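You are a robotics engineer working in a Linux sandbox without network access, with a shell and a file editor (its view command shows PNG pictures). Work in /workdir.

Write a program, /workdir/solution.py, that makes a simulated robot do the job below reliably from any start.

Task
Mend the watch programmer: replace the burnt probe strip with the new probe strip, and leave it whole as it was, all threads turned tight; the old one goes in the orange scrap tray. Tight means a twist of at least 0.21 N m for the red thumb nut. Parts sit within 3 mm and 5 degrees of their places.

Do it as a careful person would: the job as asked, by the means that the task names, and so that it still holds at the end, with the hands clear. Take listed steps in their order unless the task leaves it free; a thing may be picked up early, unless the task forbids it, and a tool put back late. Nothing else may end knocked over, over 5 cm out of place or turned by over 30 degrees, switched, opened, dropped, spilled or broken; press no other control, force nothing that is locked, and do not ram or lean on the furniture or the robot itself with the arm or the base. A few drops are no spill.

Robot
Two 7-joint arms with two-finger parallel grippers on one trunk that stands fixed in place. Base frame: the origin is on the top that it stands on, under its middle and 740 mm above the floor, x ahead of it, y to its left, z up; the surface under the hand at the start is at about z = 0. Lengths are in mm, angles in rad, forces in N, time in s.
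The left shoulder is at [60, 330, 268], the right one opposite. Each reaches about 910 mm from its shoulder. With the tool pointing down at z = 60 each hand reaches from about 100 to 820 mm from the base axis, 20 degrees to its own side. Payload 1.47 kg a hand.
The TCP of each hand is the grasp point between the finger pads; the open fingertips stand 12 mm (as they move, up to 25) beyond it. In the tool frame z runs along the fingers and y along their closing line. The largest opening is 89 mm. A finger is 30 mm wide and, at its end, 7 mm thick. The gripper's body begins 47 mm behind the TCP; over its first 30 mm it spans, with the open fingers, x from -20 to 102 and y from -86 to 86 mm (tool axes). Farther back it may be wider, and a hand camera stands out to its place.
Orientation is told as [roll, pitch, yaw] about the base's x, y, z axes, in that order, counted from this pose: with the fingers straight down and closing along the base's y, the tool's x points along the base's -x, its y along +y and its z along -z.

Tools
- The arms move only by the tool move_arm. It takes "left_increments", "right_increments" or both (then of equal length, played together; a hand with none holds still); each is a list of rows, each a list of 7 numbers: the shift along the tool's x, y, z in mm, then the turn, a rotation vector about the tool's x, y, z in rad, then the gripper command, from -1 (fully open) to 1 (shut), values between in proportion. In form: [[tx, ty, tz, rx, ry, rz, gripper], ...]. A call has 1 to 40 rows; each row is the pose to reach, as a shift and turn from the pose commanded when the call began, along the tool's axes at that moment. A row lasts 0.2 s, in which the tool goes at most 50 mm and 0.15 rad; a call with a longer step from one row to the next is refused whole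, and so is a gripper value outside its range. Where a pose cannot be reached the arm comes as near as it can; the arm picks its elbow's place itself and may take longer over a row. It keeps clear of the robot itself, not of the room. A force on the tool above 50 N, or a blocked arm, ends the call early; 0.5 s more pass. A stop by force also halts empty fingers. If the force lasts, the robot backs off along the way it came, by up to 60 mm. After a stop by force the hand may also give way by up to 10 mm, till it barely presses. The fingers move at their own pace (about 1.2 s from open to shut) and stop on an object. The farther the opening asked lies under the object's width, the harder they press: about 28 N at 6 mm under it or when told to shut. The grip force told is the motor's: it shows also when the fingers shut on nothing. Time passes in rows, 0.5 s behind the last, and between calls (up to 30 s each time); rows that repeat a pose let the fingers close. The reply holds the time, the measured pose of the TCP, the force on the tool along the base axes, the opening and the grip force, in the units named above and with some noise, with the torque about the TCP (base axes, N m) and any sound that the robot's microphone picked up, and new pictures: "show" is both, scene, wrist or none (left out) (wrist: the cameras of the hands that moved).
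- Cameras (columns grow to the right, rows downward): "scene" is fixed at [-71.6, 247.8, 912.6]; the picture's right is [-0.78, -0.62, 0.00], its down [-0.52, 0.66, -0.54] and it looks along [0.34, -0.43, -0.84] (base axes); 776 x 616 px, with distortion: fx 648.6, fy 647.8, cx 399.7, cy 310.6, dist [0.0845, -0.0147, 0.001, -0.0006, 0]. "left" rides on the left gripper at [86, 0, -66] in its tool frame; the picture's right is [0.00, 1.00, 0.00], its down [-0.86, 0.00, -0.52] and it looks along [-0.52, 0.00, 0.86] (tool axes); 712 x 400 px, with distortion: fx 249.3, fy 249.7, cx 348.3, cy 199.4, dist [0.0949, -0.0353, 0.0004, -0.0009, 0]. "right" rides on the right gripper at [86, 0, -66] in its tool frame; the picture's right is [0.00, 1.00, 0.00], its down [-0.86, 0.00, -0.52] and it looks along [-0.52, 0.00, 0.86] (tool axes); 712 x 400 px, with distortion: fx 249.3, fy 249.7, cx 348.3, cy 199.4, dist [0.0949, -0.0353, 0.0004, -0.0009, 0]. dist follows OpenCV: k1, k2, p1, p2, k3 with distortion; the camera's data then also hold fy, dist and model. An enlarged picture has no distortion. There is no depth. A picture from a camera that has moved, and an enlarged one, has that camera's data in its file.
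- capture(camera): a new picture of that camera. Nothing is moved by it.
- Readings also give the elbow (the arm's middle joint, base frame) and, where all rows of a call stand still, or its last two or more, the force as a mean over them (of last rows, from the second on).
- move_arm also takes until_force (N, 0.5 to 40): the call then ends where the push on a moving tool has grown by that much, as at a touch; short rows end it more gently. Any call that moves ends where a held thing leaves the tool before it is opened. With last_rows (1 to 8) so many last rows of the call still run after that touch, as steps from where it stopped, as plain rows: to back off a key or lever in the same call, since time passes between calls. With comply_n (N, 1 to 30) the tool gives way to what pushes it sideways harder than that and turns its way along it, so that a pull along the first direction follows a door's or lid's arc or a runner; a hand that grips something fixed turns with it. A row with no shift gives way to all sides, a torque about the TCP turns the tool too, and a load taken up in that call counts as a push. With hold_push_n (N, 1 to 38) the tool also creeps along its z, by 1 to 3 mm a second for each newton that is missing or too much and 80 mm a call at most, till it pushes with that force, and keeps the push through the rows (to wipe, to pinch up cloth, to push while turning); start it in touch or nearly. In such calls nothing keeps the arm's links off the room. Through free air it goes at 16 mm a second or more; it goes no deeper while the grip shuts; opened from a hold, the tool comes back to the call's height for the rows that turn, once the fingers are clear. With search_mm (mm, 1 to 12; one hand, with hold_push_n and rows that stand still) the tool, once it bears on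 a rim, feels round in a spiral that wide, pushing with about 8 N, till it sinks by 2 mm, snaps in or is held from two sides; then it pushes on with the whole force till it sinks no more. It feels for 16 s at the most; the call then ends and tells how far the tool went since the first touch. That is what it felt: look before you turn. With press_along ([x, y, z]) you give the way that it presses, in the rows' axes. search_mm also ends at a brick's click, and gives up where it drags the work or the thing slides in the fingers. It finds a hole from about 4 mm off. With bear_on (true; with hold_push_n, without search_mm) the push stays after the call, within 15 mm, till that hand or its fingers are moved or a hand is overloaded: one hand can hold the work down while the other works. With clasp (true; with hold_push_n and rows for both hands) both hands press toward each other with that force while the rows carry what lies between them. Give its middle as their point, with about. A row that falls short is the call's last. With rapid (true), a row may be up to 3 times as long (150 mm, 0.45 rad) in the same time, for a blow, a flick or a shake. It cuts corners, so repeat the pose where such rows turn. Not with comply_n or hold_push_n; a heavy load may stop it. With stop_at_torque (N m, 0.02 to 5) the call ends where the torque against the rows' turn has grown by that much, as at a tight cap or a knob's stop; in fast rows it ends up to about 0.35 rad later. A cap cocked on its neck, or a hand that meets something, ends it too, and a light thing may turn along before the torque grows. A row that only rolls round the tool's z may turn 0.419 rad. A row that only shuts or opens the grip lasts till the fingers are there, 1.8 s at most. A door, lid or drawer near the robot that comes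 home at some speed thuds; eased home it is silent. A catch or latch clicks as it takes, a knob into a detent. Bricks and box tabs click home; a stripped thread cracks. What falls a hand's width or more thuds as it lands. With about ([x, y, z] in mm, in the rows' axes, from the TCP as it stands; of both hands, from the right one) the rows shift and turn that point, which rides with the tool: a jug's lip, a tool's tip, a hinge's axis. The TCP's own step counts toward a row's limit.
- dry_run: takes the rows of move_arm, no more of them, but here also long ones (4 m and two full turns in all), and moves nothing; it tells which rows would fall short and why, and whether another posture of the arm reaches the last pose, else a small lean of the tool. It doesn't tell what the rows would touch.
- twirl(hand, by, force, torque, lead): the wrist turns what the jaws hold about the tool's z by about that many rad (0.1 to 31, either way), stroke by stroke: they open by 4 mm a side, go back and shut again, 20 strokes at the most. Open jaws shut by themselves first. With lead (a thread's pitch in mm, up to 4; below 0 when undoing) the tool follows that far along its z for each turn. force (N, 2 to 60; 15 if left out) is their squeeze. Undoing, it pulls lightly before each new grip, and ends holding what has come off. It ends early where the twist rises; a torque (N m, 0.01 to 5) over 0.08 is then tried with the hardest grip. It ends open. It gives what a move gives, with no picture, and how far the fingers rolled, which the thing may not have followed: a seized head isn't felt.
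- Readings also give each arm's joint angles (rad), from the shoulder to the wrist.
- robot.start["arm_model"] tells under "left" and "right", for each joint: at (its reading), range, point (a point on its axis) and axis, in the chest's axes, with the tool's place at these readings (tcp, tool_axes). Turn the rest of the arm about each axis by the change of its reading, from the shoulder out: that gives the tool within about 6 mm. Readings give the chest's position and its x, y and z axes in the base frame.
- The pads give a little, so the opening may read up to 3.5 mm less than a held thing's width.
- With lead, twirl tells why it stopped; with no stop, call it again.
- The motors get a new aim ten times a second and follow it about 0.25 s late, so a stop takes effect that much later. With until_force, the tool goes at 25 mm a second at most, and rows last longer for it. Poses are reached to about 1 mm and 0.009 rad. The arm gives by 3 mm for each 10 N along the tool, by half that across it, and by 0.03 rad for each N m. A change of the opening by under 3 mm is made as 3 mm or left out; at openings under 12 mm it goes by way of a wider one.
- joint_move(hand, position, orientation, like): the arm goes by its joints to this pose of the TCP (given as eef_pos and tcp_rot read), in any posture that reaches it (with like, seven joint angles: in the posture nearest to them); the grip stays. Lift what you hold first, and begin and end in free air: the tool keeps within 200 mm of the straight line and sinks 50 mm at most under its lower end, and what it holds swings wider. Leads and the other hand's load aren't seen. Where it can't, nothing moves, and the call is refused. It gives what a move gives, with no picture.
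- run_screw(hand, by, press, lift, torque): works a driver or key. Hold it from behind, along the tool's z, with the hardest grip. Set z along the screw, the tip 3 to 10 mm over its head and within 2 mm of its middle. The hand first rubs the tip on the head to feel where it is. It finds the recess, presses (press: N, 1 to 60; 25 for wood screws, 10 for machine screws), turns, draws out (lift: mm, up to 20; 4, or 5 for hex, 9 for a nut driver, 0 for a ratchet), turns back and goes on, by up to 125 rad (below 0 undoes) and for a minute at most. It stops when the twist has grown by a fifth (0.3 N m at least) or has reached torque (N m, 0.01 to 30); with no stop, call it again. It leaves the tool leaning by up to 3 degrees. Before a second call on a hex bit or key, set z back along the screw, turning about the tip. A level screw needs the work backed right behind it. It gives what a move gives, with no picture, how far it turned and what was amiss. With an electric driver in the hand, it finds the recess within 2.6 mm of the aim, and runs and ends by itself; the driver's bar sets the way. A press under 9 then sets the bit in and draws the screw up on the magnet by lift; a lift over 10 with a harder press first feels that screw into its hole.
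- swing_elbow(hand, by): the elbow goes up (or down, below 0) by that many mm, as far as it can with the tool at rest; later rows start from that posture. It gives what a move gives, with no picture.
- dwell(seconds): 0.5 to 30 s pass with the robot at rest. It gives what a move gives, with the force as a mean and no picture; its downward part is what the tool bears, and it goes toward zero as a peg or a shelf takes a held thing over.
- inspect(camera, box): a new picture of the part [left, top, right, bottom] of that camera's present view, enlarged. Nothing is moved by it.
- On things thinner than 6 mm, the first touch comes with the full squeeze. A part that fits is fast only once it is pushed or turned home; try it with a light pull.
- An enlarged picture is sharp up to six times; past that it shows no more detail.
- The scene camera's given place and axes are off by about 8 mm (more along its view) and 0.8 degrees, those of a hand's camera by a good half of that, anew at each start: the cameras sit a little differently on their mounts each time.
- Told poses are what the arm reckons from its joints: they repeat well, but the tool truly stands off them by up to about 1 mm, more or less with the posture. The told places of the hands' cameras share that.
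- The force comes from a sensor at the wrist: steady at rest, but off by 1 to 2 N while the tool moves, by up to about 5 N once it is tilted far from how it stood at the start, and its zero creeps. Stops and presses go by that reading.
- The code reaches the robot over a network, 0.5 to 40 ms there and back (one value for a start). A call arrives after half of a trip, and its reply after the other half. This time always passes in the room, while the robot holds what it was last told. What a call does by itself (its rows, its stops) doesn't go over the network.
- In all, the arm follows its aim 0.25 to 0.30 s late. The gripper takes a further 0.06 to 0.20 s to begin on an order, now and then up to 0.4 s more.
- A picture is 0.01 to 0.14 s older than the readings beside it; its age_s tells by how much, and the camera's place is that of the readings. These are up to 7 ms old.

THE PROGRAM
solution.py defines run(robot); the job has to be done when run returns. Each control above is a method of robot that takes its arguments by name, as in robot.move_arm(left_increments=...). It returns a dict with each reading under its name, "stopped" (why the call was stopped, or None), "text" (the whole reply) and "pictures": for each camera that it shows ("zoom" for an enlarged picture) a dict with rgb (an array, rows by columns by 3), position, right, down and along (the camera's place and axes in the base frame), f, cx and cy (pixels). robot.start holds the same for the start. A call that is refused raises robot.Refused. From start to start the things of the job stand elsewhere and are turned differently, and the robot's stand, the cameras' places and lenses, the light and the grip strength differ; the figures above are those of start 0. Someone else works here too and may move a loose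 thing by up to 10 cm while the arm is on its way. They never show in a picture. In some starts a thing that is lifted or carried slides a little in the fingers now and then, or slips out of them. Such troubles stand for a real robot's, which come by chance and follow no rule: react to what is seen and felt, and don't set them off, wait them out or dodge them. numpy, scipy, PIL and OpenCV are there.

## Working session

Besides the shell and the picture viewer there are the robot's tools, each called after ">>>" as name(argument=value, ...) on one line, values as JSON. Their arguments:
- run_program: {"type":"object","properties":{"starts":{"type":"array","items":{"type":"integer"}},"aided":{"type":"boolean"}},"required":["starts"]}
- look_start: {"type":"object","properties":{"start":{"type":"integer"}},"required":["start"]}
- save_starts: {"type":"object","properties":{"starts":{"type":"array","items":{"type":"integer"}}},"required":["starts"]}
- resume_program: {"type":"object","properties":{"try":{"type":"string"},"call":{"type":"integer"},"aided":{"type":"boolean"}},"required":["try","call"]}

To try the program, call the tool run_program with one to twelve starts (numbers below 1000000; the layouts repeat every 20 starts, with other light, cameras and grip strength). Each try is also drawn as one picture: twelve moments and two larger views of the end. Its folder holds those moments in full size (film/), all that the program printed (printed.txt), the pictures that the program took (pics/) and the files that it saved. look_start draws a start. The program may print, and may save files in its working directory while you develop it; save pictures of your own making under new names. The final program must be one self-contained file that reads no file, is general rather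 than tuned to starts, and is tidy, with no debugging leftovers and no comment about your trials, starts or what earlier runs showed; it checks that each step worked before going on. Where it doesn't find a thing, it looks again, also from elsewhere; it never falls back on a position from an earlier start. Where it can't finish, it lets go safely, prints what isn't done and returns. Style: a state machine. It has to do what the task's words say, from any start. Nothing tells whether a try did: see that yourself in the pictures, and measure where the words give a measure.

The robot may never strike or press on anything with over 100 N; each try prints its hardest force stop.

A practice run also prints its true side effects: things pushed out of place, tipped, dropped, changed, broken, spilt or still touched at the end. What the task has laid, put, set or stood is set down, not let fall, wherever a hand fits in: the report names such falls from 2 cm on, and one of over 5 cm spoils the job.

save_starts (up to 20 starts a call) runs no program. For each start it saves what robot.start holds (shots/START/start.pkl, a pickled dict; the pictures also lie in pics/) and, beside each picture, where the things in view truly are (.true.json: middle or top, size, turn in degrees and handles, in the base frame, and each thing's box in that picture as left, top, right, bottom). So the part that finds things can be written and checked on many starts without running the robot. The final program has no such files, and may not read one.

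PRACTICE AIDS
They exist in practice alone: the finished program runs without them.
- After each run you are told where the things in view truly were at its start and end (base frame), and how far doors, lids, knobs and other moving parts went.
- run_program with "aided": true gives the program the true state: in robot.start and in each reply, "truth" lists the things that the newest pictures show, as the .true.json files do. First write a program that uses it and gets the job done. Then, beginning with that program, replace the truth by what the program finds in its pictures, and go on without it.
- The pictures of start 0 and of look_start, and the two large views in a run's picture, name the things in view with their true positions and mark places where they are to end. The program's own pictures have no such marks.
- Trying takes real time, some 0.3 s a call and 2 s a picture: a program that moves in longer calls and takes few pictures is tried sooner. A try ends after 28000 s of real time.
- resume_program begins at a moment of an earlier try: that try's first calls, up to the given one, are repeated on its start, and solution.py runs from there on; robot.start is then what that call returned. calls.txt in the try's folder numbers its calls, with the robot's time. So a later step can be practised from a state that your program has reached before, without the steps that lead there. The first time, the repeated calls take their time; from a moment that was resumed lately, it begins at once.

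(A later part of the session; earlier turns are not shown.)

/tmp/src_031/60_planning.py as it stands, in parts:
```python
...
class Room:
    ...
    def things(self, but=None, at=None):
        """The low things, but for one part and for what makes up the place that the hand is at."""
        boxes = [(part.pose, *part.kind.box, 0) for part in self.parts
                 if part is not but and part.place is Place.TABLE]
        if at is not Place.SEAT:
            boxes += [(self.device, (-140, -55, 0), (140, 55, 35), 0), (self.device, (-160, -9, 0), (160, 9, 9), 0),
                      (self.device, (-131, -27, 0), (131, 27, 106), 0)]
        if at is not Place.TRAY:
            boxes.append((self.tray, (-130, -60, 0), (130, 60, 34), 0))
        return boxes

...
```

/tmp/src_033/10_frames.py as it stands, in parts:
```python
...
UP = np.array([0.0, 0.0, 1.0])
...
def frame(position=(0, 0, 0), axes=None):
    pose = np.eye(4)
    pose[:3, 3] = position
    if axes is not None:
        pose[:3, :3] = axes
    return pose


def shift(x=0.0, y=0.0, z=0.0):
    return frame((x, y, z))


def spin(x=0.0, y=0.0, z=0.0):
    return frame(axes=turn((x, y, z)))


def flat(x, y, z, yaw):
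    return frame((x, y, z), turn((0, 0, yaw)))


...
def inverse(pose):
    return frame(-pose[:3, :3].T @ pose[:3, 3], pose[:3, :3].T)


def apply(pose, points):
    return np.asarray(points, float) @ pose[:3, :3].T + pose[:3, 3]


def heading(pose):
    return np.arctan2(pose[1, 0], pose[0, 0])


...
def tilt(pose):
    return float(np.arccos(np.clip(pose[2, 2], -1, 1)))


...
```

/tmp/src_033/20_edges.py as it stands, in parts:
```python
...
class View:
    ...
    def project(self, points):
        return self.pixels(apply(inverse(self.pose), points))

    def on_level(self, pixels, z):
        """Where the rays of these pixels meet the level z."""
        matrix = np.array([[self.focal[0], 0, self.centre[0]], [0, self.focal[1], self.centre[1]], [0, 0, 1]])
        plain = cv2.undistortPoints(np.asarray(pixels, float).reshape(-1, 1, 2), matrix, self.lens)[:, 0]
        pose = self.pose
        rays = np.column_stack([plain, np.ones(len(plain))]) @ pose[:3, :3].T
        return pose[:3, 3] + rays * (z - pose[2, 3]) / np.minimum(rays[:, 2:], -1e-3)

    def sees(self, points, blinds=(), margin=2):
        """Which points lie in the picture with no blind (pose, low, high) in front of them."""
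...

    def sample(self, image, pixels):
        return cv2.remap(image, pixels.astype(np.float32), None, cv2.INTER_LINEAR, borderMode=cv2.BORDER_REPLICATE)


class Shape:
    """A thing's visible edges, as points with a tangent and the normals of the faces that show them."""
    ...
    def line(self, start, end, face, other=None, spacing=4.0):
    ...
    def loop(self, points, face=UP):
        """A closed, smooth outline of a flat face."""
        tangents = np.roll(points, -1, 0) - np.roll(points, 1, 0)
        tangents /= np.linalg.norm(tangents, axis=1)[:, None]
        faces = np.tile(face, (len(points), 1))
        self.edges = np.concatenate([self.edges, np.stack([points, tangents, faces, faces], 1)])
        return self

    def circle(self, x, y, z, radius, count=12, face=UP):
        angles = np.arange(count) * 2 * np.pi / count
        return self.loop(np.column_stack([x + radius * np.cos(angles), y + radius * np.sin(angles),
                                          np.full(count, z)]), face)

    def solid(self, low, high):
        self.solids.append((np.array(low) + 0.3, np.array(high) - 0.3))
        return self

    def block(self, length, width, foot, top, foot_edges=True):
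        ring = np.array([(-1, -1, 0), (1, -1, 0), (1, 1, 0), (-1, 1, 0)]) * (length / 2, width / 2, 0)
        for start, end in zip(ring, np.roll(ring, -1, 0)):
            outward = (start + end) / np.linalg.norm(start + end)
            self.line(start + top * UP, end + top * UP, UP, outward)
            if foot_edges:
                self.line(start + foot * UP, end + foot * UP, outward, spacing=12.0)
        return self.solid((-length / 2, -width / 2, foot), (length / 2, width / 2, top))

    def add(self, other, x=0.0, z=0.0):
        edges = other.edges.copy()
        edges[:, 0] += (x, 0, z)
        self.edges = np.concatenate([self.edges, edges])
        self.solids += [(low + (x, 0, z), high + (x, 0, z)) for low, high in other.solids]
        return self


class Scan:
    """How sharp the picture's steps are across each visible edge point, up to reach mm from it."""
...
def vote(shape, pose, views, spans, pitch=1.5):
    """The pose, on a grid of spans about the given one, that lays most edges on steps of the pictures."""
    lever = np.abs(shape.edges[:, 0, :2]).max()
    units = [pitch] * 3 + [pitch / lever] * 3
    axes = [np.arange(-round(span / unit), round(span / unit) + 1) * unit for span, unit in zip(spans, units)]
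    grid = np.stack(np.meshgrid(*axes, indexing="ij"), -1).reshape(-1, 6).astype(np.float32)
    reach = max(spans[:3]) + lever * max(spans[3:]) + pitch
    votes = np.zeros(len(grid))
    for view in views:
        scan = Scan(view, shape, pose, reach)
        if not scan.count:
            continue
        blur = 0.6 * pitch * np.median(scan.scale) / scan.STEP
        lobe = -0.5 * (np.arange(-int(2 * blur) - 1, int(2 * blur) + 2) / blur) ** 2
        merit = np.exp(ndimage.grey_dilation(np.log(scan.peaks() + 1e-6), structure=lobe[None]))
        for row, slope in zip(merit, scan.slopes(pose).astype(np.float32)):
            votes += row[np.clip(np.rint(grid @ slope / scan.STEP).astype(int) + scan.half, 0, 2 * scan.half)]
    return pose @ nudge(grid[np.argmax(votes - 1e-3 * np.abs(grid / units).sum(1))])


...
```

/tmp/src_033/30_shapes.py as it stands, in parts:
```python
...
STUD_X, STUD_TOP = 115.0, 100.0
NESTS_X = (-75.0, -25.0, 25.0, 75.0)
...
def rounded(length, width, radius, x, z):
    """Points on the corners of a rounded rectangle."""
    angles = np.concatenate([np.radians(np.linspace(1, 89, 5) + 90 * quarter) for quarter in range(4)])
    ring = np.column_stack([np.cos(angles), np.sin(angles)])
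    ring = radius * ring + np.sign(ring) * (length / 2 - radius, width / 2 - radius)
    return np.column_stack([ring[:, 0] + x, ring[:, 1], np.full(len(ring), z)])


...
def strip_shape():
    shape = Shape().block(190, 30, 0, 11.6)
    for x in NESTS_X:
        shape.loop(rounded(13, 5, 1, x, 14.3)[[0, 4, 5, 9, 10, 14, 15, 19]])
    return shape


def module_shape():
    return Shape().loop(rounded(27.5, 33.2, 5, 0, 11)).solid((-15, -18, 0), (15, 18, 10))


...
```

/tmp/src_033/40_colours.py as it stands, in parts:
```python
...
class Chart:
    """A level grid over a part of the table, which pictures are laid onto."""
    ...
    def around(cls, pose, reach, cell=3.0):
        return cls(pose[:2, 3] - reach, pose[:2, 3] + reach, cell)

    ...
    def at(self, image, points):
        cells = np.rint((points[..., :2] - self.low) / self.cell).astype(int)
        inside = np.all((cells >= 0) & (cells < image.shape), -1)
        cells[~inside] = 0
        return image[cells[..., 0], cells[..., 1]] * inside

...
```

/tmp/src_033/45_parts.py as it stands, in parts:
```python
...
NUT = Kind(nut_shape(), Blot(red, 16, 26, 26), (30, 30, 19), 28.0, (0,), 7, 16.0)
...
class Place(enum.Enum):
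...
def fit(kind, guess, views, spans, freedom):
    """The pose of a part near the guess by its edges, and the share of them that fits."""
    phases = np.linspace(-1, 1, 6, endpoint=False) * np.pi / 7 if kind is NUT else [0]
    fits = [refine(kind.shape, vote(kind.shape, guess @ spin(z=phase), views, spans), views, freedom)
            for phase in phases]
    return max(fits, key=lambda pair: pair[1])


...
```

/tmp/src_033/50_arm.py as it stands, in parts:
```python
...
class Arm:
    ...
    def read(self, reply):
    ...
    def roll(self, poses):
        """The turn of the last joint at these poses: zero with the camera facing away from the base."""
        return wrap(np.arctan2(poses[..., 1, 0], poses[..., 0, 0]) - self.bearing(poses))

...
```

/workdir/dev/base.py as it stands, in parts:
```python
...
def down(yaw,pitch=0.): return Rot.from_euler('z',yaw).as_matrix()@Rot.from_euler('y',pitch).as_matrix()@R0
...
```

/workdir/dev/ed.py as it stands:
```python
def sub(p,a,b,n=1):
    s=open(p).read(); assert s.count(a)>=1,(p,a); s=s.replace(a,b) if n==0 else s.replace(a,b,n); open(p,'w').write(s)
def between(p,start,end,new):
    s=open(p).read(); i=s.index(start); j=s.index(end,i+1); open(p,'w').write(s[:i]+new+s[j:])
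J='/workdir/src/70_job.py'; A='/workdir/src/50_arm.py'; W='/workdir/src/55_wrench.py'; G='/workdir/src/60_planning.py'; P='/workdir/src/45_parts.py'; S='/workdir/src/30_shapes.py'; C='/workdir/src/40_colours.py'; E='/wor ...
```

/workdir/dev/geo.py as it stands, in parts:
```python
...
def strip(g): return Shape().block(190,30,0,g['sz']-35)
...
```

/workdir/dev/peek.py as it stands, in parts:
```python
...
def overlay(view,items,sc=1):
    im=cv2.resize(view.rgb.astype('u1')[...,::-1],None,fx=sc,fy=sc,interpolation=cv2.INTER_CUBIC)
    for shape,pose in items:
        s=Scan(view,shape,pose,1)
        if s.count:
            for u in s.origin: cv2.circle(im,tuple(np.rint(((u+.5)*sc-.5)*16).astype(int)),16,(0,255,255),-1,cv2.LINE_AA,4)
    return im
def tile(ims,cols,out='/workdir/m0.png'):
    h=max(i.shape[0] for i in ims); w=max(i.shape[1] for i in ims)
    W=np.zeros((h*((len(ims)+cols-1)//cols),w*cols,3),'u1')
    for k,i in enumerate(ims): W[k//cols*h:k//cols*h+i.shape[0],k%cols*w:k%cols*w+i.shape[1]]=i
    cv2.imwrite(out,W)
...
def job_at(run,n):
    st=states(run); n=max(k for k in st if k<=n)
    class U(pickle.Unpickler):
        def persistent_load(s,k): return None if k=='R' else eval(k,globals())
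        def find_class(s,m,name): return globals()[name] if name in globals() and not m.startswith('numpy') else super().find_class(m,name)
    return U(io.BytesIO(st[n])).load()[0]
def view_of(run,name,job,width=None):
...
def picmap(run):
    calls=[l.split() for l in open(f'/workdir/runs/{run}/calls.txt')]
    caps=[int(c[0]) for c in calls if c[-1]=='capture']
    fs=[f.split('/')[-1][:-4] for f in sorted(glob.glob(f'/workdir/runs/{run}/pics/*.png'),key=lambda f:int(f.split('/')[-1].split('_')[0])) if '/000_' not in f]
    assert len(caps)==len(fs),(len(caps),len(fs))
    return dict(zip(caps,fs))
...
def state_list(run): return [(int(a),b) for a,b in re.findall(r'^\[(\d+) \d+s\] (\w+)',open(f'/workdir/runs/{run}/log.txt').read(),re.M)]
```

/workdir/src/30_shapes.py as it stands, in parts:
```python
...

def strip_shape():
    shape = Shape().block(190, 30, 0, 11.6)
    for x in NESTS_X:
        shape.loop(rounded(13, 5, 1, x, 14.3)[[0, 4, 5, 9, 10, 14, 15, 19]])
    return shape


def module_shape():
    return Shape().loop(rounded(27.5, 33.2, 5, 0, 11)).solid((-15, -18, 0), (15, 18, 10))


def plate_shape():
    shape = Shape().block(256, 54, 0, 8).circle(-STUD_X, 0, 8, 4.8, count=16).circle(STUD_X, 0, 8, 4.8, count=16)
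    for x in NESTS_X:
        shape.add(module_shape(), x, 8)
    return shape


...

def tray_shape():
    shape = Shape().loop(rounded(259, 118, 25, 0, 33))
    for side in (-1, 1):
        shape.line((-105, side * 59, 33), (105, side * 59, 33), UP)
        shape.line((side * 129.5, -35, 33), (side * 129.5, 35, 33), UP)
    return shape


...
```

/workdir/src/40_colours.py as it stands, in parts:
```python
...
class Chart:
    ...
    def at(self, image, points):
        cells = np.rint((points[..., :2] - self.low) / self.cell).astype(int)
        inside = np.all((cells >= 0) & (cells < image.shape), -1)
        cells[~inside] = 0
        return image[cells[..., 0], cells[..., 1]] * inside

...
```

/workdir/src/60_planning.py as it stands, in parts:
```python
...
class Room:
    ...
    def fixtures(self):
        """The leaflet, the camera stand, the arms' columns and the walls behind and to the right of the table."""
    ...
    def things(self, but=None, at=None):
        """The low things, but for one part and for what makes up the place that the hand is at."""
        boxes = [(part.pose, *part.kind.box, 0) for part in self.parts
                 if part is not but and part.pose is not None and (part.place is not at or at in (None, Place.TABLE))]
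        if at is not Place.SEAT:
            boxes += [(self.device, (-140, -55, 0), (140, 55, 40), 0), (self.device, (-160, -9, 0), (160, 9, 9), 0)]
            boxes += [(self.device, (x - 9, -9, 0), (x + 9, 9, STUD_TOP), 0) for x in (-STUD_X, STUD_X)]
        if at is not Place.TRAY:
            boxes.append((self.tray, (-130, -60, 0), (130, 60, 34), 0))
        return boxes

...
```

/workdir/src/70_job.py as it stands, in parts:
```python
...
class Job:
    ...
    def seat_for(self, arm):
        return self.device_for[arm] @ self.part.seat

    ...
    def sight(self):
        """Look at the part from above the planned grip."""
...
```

View /workdir/m0.png

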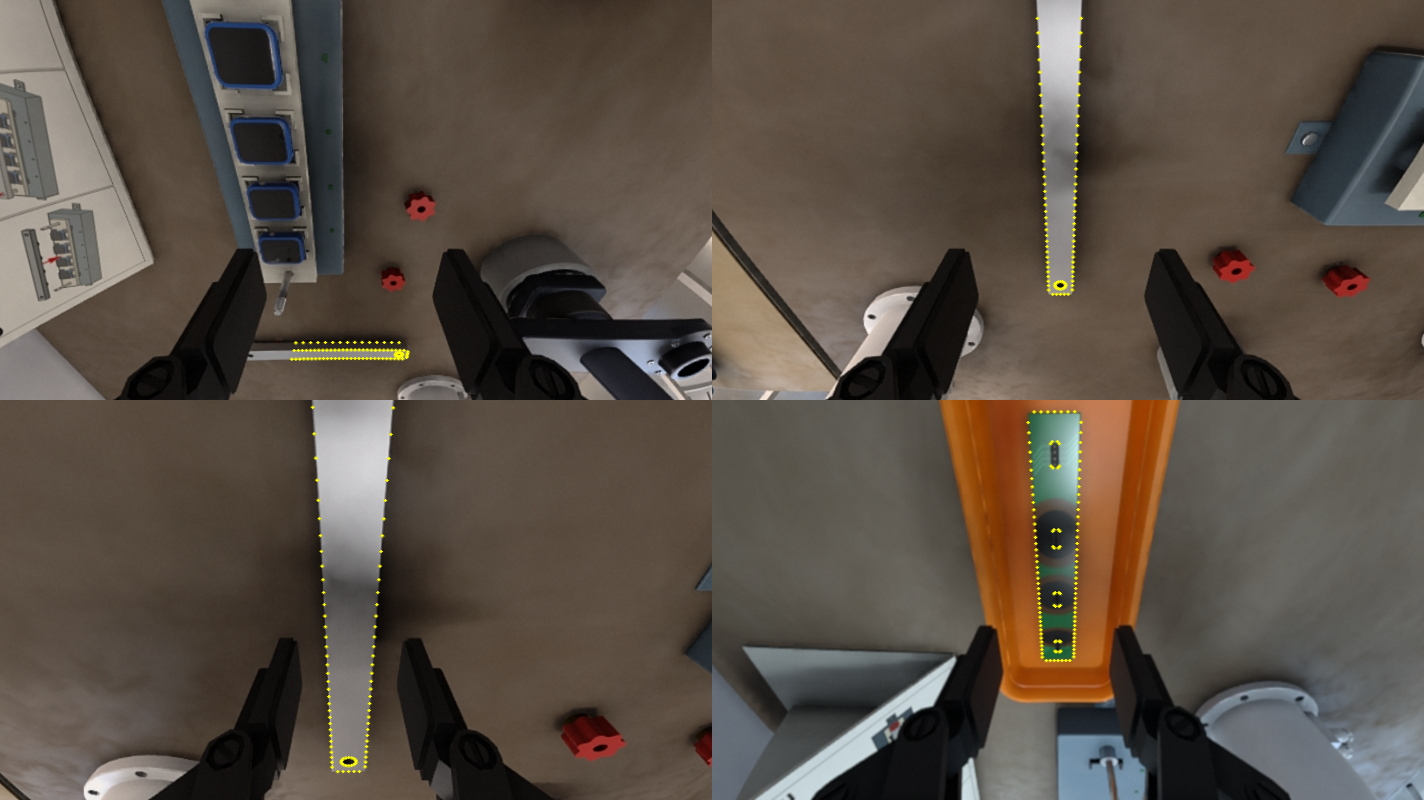

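```bash
cd /workdir && cat > src/47_seek.py <<'E'


# ---------------------------------------------------------------- finding a part that has fallen

class Volume:
    """The space above a piece of the table, as a chart on many levels, but for what known boxes fill."""

    CELL, RISE = 2.0, 4.0

    def __init__(self, centre, views, known, reach=230):
        self.chart = Chart.around(centre, reach, self.CELL)
        self.levels = np.arange(4, 140, self.RISE)
        self.points = self.chart.points[:, :, None] + self.levels[:, None] * UP
        self.views = views
        self.open = np.ones(self.points.shape[:3], bool)
        for pose, low, high in known:
            local = apply(inverse(pose), self.points)
            self.open &= np.any((local < np.subtract(low, 3)) | (local > np.add(high, 3)), -1)

    def agreed(self, picture_of, measure=lambda chart: chart):
        """The mean over the views of a measure on their charts. It is strongest on the level that a thing is on."""
        total, count = 0, 0
        for view in self.views:
            picture, clear = picture_of(view).astype(np.float32), view.clear()
            pixels = view.project(self.points)
            seen = np.dstack([view.sample(clear, pixels[:, :, k]) > 0.99 for k in range(len(self.levels))])
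            charts = np.dstack([measure(view.sample(picture, pixels[:, :, k])) for k in range(len(self.levels))])
            total, count = total + charts * seen, count + seen
        return total * self.open / np.maximum(count, 2)

    def bars(self, edges, length, width, count):
        """The best places for two parallel edges so long and so far apart: poses midway between them."""
        piece, stride, pad = 32, 8, 14
        steps = np.arange(len(edges)) * self.CELL - len(edges) * self.CELL / 2
        grid = np.stack(np.meshgrid(steps, steps, [0.0], indexing="ij"), -1)[:, :, 0]
        middles = np.arange(piece - length, length - piece + 8, 2 * piece) / 2
        half, found = round(width / 2 / self.CELL), []
        for yaw in np.arange(0, np.pi, 0.03):
            turned = flat(*self.chart.points.mean((0, 1)), yaw)
            along = -(self.chart.at(edges, apply(turned, grid)) * np.exp(-2j * yaw).astype(edges.dtype)).real
            pieces = ndimage.uniform_filter1d(along, int(piece / self.CELL), axis=0)[::int(stride / self.CELL)]
            left, right = np.roll(pieces, half, 1), np.roll(pieces, -half, 1)
            pairs = np.pad(np.minimum(left, right) + (left + right) / 2, ((pad, pad), (0, 0), (pad, pad)))
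            for slope in np.linspace(-0.45, 0.45, 19):
                starts = pad + np.rint(np.outer(middles, (np.cos(slope) / stride, np.sin(slope) / self.RISE))).astype(int)
                scores = sum(pairs[i:i + len(pieces), :, k:k + len(self.levels)] for i, k in starts)
                i, j, k = np.unravel_index(scores.argmax(), scores.shape)
                found.append((scores[i, j, k], turned @ shift(steps[0] + i * stride, steps[j], self.levels[k]) @ spin(y=-slope)))
        poses = []
        for _, pose in sorted(found, key=lambda pair: -pair[0]):
            if all(np.abs(apply(inverse(other) @ pose, [(-60, 0, 0), (60, 0, 0)])[:, 1:]).max() > 8 for other in poses):
                poses.append(pose)
        return poses[:count]


def edge_field(chart):
    """A chart's steps in colour as complex numbers: up to 1 in size, at twice the angle of their direction."""
    gx, gy = np.gradient(chart, axis=(0, 1))
    doubled = ((gx + 1j * gy) ** 2).sum(2)
    return ndimage.gaussian_filter(doubled / (np.abs(doubled) + 60), 0.7).astype(np.complex64)


def long_guesses(kind, volume):
    """Poses that a long part may have, each with its lie."""
    edges = volume.agreed(lambda view: view.smooth, edge_field)
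    low, high = kind.shape.solids[0]
    for leans, width, thickness in (((0, np.pi), *(high - low)[1:]), ((-np.pi / 2, np.pi / 2), *(high - low)[:0:-1])):
        for face, lean in itertools.product(volume.bars(edges, kind.size[0], width, 3), leans):
            pose = face @ shift(z=-thickness / 2) @ spin(x=lean) @ shift(*-(low + high) / 2)
            pose = vote(kind.shape, pose, volume.views, (24, 3, 4.5, 0, 0.03, 0.02))
            lie = shift(z=kind.size[1 if lean % np.pi else 2] / 2) @ spin(x=lean) @ shift(z=-kind.size[2] / 2)
            yield vote(kind.shape, pose, volume.views, (3, 3, 4.5, 0.5, 0, 0)), lie


def nut_guesses(volume):
    """Poses that a nut may have, each with its lie: upright, leaning on its hub, on its rim or upside down."""
    redness = ndimage.gaussian_filter(volume.agreed(red), 7 / np.array([volume.CELL, volume.CELL, volume.RISE]))
    x, y, z = volume.points[np.unravel_index(redness.argmax(), redness.shape)]
    for lean, height, ways in ((0, 13, 1), (0.9, 15, 12), (np.pi / 2, 14, 12), (np.pi, 6, 1)):
        lie = shift(z=height) @ spin(y=lean) @ shift(z=-13)
        for yaw in np.arange(ways) * 2 * np.pi / ways:
            yield flat(x, y, max(z - height, 0), yaw) @ lie, lie


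def seek(kind, views, centre, known, hints):
    """A part anywhere near the centre, however it lies. Gives its pose, its lie and the share of edges that fits."""
    volume = Volume(centre, views, known)
    guesses = [(hint, frame()) for hint in hints] + list(nut_guesses(volume) if kind is NUT else long_guesses(kind, volume))
    found = []
    for guess, lie in guesses:
        spans, freedom = ((6, 6, 6, 0, 0, 0), (3, 3, 3, 0.1, 0.1, 0.1)) if kind is NUT else ((3, 3, 3, 0, 0, 0), (4, 3, 3, 0.1, 0.03, 0.03))
        pose, share = fit(kind, guess, views, spans, freedom)
        points = sum(Scan(view, kind.shape, pose, 1).count for view in views)
        found.append((points * (share - 0.4), pose, lie, share))
    seek.found = found
    return max(found, key=lambda each: each[0])[1:]
E
cat > /tmp/e.py <<'E'
exec(open('/workdir/dev/ed.py').read())
sub(E,'''    def sample(self, image, pixels):''','''    def clear(self):
        """A picture that is 1 where nothing blocks the sight."""
        pixels = np.stack(np.meshgrid(*(np.linspace(0, side - 1, side // 4) for side in self.size)), -1)
        clear = self.sees(self.on_level(pixels, 0)).reshape(pixels.shape[:2])
        return cv2.resize(clear.astype(np.float32), tuple(map(int, self.size)))

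    def sample(self, image, pixels):''')
sub(E,'''                self.line(start + foot * UP, end + foot * UP, outward, spacing=12.0)
''','''                self.line(start + foot * UP, end + foot * UP, outward, spacing=12.0)
            self.line(start + foot * UP, end + foot * UP, -UP)
''')
sub(E,'''    lever = np.abs(shape.edges[:, 0, :2]).max()
    units = [pitch] * 3 + [pitch / lever] * 3
''','''    length, width = np.abs(shape.edges[:, 0, :2]).max(0)
    levers = np.array([1, 1, 1, width, length, max(length, width)])
    units = pitch / levers
''')
sub(E,"reach = max(spans[:3]) + lever * max(spans[3:]) + pitch","reach = max(spans[:3]) + max(levers[3:] * spans[3:]) + pitch")
sub(C,"        return image[cells[..., 0], cells[..., 1]] * inside","        values = image[cells[..., 0], cells[..., 1]]\n        values[~inside] = 0\n        return values")
sub(C,"inside = np.all((cells >= 0) & (cells < image.shape), -1)","inside = np.all((cells >= 0) & (cells < image.shape[:2]), -1)")
between(S,"def strip_shape","def module_shape",'''def strip_shape(probes=True):
    shape = Shape().block(188.6, 30, 0, 11.6)
    for x in NESTS_X if probes else ():
        shape.loop(rounded(13, 5, 1, x, 14.3)[[0, 4, 5, 9, 10, 14, 15, 19]])
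    return shape


''')
between(S,"def plate_shape","def tray_shape",'''def drilled(length, width, foot, top, radius):
    """A block with holes for the studs."""
    shape = Shape().block(length, width, foot, top)
    for x in (-STUD_X, STUD_X):
        shape.circle(x, 0, top, radius, count=16).circle(x, 0, foot, radius, count=16, face=-UP)
    return shape


def plate_shape():
    shape = drilled(256, 54, 0, 8, 4.8)
    for x in NESTS_X:
        shape.add(module_shape(), x, 8)
    return shape


def bar_shape():
    return drilled(255.6, 23.6, 6.8, 18, 5.25)


def nut_shape(lobes=True):
    shape = Shape().circle(0, 0, 19, 4.3, count=16)
    if not lobes:
        return shape.solid((-14, -14, 7), (14, 14, 19))
    angles = np.arange(56) * 2 * np.pi / 56
    rim = (13.5 + 1.63 * np.cos(7 * angles))[:, None] * np.column_stack([np.cos(angles), np.sin(angles), 0 * angles])
    shape.loop(rim + 19 * UP).loop(rim + 7 * UP, -UP).solid((-7, -7, 0), (7, 7, 7))
    return shape.circle(0, 0, 0, 8.5, count=24, face=-UP).circle(0, 0, 0, 3.4, face=-UP)


''')
sub(G,"[(self.device, (-140, -55, 0), (140, 55, 40), 0)","[(self.device, (-140, -55, 0), (140, 55, 35), 0)")
E
python3 /tmp/e.py; cat > dev/tseek.py <<'E'
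exec(open('/workdir/dev/peek.py').read())
import time
def test(run,n=None,show=4,width=None):
    m=picmap(run); n=n or [n for n,s in state_list(run) if s=='FIND'][-1]
    job=job_at(run,n); part=job.part
    views=[view_of(run,m[c],job,job.arm.width) for c in sorted(m) if c>n][:4]
    t=time.time()
    known=[b[:3] for b in job.room.fixtures()[:1]+job.room.things(part,Place.TRAY)]
    pose,lie,share=seek(part.kind,views,part.pose,known,[job.seat_for(job.arm)])
    print(run,part.name,len(views),'%.1fs'%(time.time()-t))
    for ev,p,l,s in sorted(seek.found,key=lambda e:-e[0])[:show]:
        st=p@inverse(l); print('   ev %4.0f share %.2f lean %.1f'%(ev,s,tilt(l)),'stance',st[:3,3].round(1),'yaw %.0f'%np.degrees(heading(st)),'tilt %.2f'%tilt(st),'centre',apply(p,(0,0,part.kind.size[2]/2)).round())
    print('  ',[l.strip()[-110:] for l in open(f'/workdir/runs/{run}/log.txt') if 'SUMMARY fell' in l])
    return [overlay(v,[(part.kind.shape,pose)]) for v in views]
if __name__=='__main__':
    ims=[]
    for a in sys.argv[1:]: ims+=test(a)[1:2]
    tile(ims,2)
E
python3 dev/tseek.py 033_start1 033_start14 033_start16 033_start17 033_start13
```

```text
033_start1 nest plate 4 26.7s
   ev  184 share 0.64 lean 3.1 stance [ 255.2 -389.9   22.2] yaw -0 tilt 0.24 centre [ 253. -390.   31.]
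   ev  163 share 0.58 lean 0.0 stance [ 252.8 -390.    32.7] yaw -0 tilt 0.23 centre [ 251. -390.   42.]
   ev   66 share 0.47 lean 0.0 stance [ 257.  -389.    30.9] yaw 1 tilt 0.19 centre [ 255. -389.   40.]
   ev   61 share 0.48 lean 3.1 stance [ 259.3 -387.7   20.4] yaw 0 tilt 0.20 centre [ 258. -388.   30.]
   [". -380.  192.] to TABLE {'centre': [253.0, -391.0, 36.0], 'yaw': 180.0, 'tilt': 14, 'foot_top_z': [0.0, 71.0]}"]
033_start14 left thumb nut 4 8.2s
   ev  156 share 0.83 lean 3.1 stance [292.9  33.3   2.5] yaw 25 tilt 0.02 centre [293.  33.  12.]
   ev   89 share 0.71 lean 0.0 stance [292.8  33.1  -4.4] yaw -1 tilt 0.01 centre [293.  33.   5.]
   ev   45 share 0.61 lean 0.9 stance [290.6  26.2  -4.3] yaw 15 tilt 0.36 centre [286.  30.   8.]
   ev   42 share 0.55 lean 0.9 stance [286.   39.1  -8.1] yaw -107 tilt 0.39 centre [291.  40.   4.]
   ["8.  13.  44.] to TABLE {'centre': [230.0, -90.0, 115.0], 'yaw': 15.0, 'tilt': 0, 'foot_top_z': [105.0, 125.0]}"]
033_start16 nest plate 4 26.9s
   ev  352 share 0.78 lean 0.0 stance [321.1 294.4  -0.3] yaw 177 tilt 0.01 centre [321. 294.   9.]
   ev  314 share 0.83 lean 3.1 stance [321.2 294.6 -11.5] yaw 177 tilt 0.02 centre [321. 294.  -2.]
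   ev  144 share 0.55 lean 0.0 stance [320.7 291.7   4. ] yaw -2 tilt 0.05 centre [321. 292.  13.]
   ev  113 share 0.55 lean 3.1 stance [320.5 290.9  -5.1] yaw -1 tilt 0.06 centre [321. 291.   4.]
   ["om [315. 243.  46.] to SEAT {'centre': [320.0, 294.0, 6.0], 'yaw': -3.0, 'tilt': 0, 'foot_top_z': [0.0, 12.0]}"]
033_start17 nest plate 4 27.2s
   ev  307 share 0.74 lean 0.0 stance [330.9  44.9  47.7] yaw 89 tilt 0.00 centre [331.  45.  57.]
   ev  297 share 0.73 lean 0.0 stance [330.9  45.   47.7] yaw -91 tilt 0.00 centre [331.  45.  57.]
   ev  261 share 0.79 lean 3.1 stance [330.8  44.9  36.5] yaw 89 tilt 0.02 centre [331.  45.  46.]
   ev   27 share 0.43 lean 0.0 stance [331.1  45.8  47. ] yaw 89 tilt 0.04 centre [331.  45.  56.]
   ["[330.  46.  77.] to TABLE {'centre': [330.0, 45.0, 53.0], 'yaw': -90.0, 'tilt': 0, 'foot_top_z': [47.0, 59.0]}"]
033_start13 burnt probe strip 4 22.9s
   ev  202 share 0.80 lean 3.1 stance [ 283.7 -530.2   -5.5] yaw 90 tilt 0.00 centre [ 284. -530.    4.]
   ev  122 share 0.62 lean 0.0 stance [ 283.7 -530.2    2.7] yaw 90 tilt 0.01 centre [ 284. -530.   13.]
   ev   70 share 0.54 lean 3.1 stance [ 283.7 -530.6   -5.9] yaw 89 tilt 0.05 centre [ 284. -531.    4.]
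   ev    8 share 0.41 lean 0.0 stance [ 282.9 -529.9   -2.3] yaw 90 tilt 0.07 centre [ 283. -531.    8.]
   ["284. -526.    4.] to TRAY {'centre': [283.0, -529.0, 14.0], 'yaw': 90.0, 'tilt': 0, 'foot_top_z': [4.0, 24.0]}"]
```

```bash
cd /workdir && ls src dev && git status 2>/dev/null | head -3; wc -l src/*.py | tail -1
```

```text
dev:
allot.py
base.py
cam1.pkl
collect.py
debug.py
ed.py
gather.py
geo.py
lib.py
mont.py
ortho.py
p1.py
p2.py
p3.py
p4.py
p5.py
peek.py
sm.sh
st.py
t1.py
t2.py
t3.py
t4.py
t5.py
t6.py
t7.py
t8.py
tseek.py
x1.py

src:
00_header.py
10_frames.py
20_edges.py
30_shapes.py
40_colours.py
45_parts.py
47_seek.py
50_arm.py
55_wrench.py
60_planning.py
70_job.py
 1884 total
```

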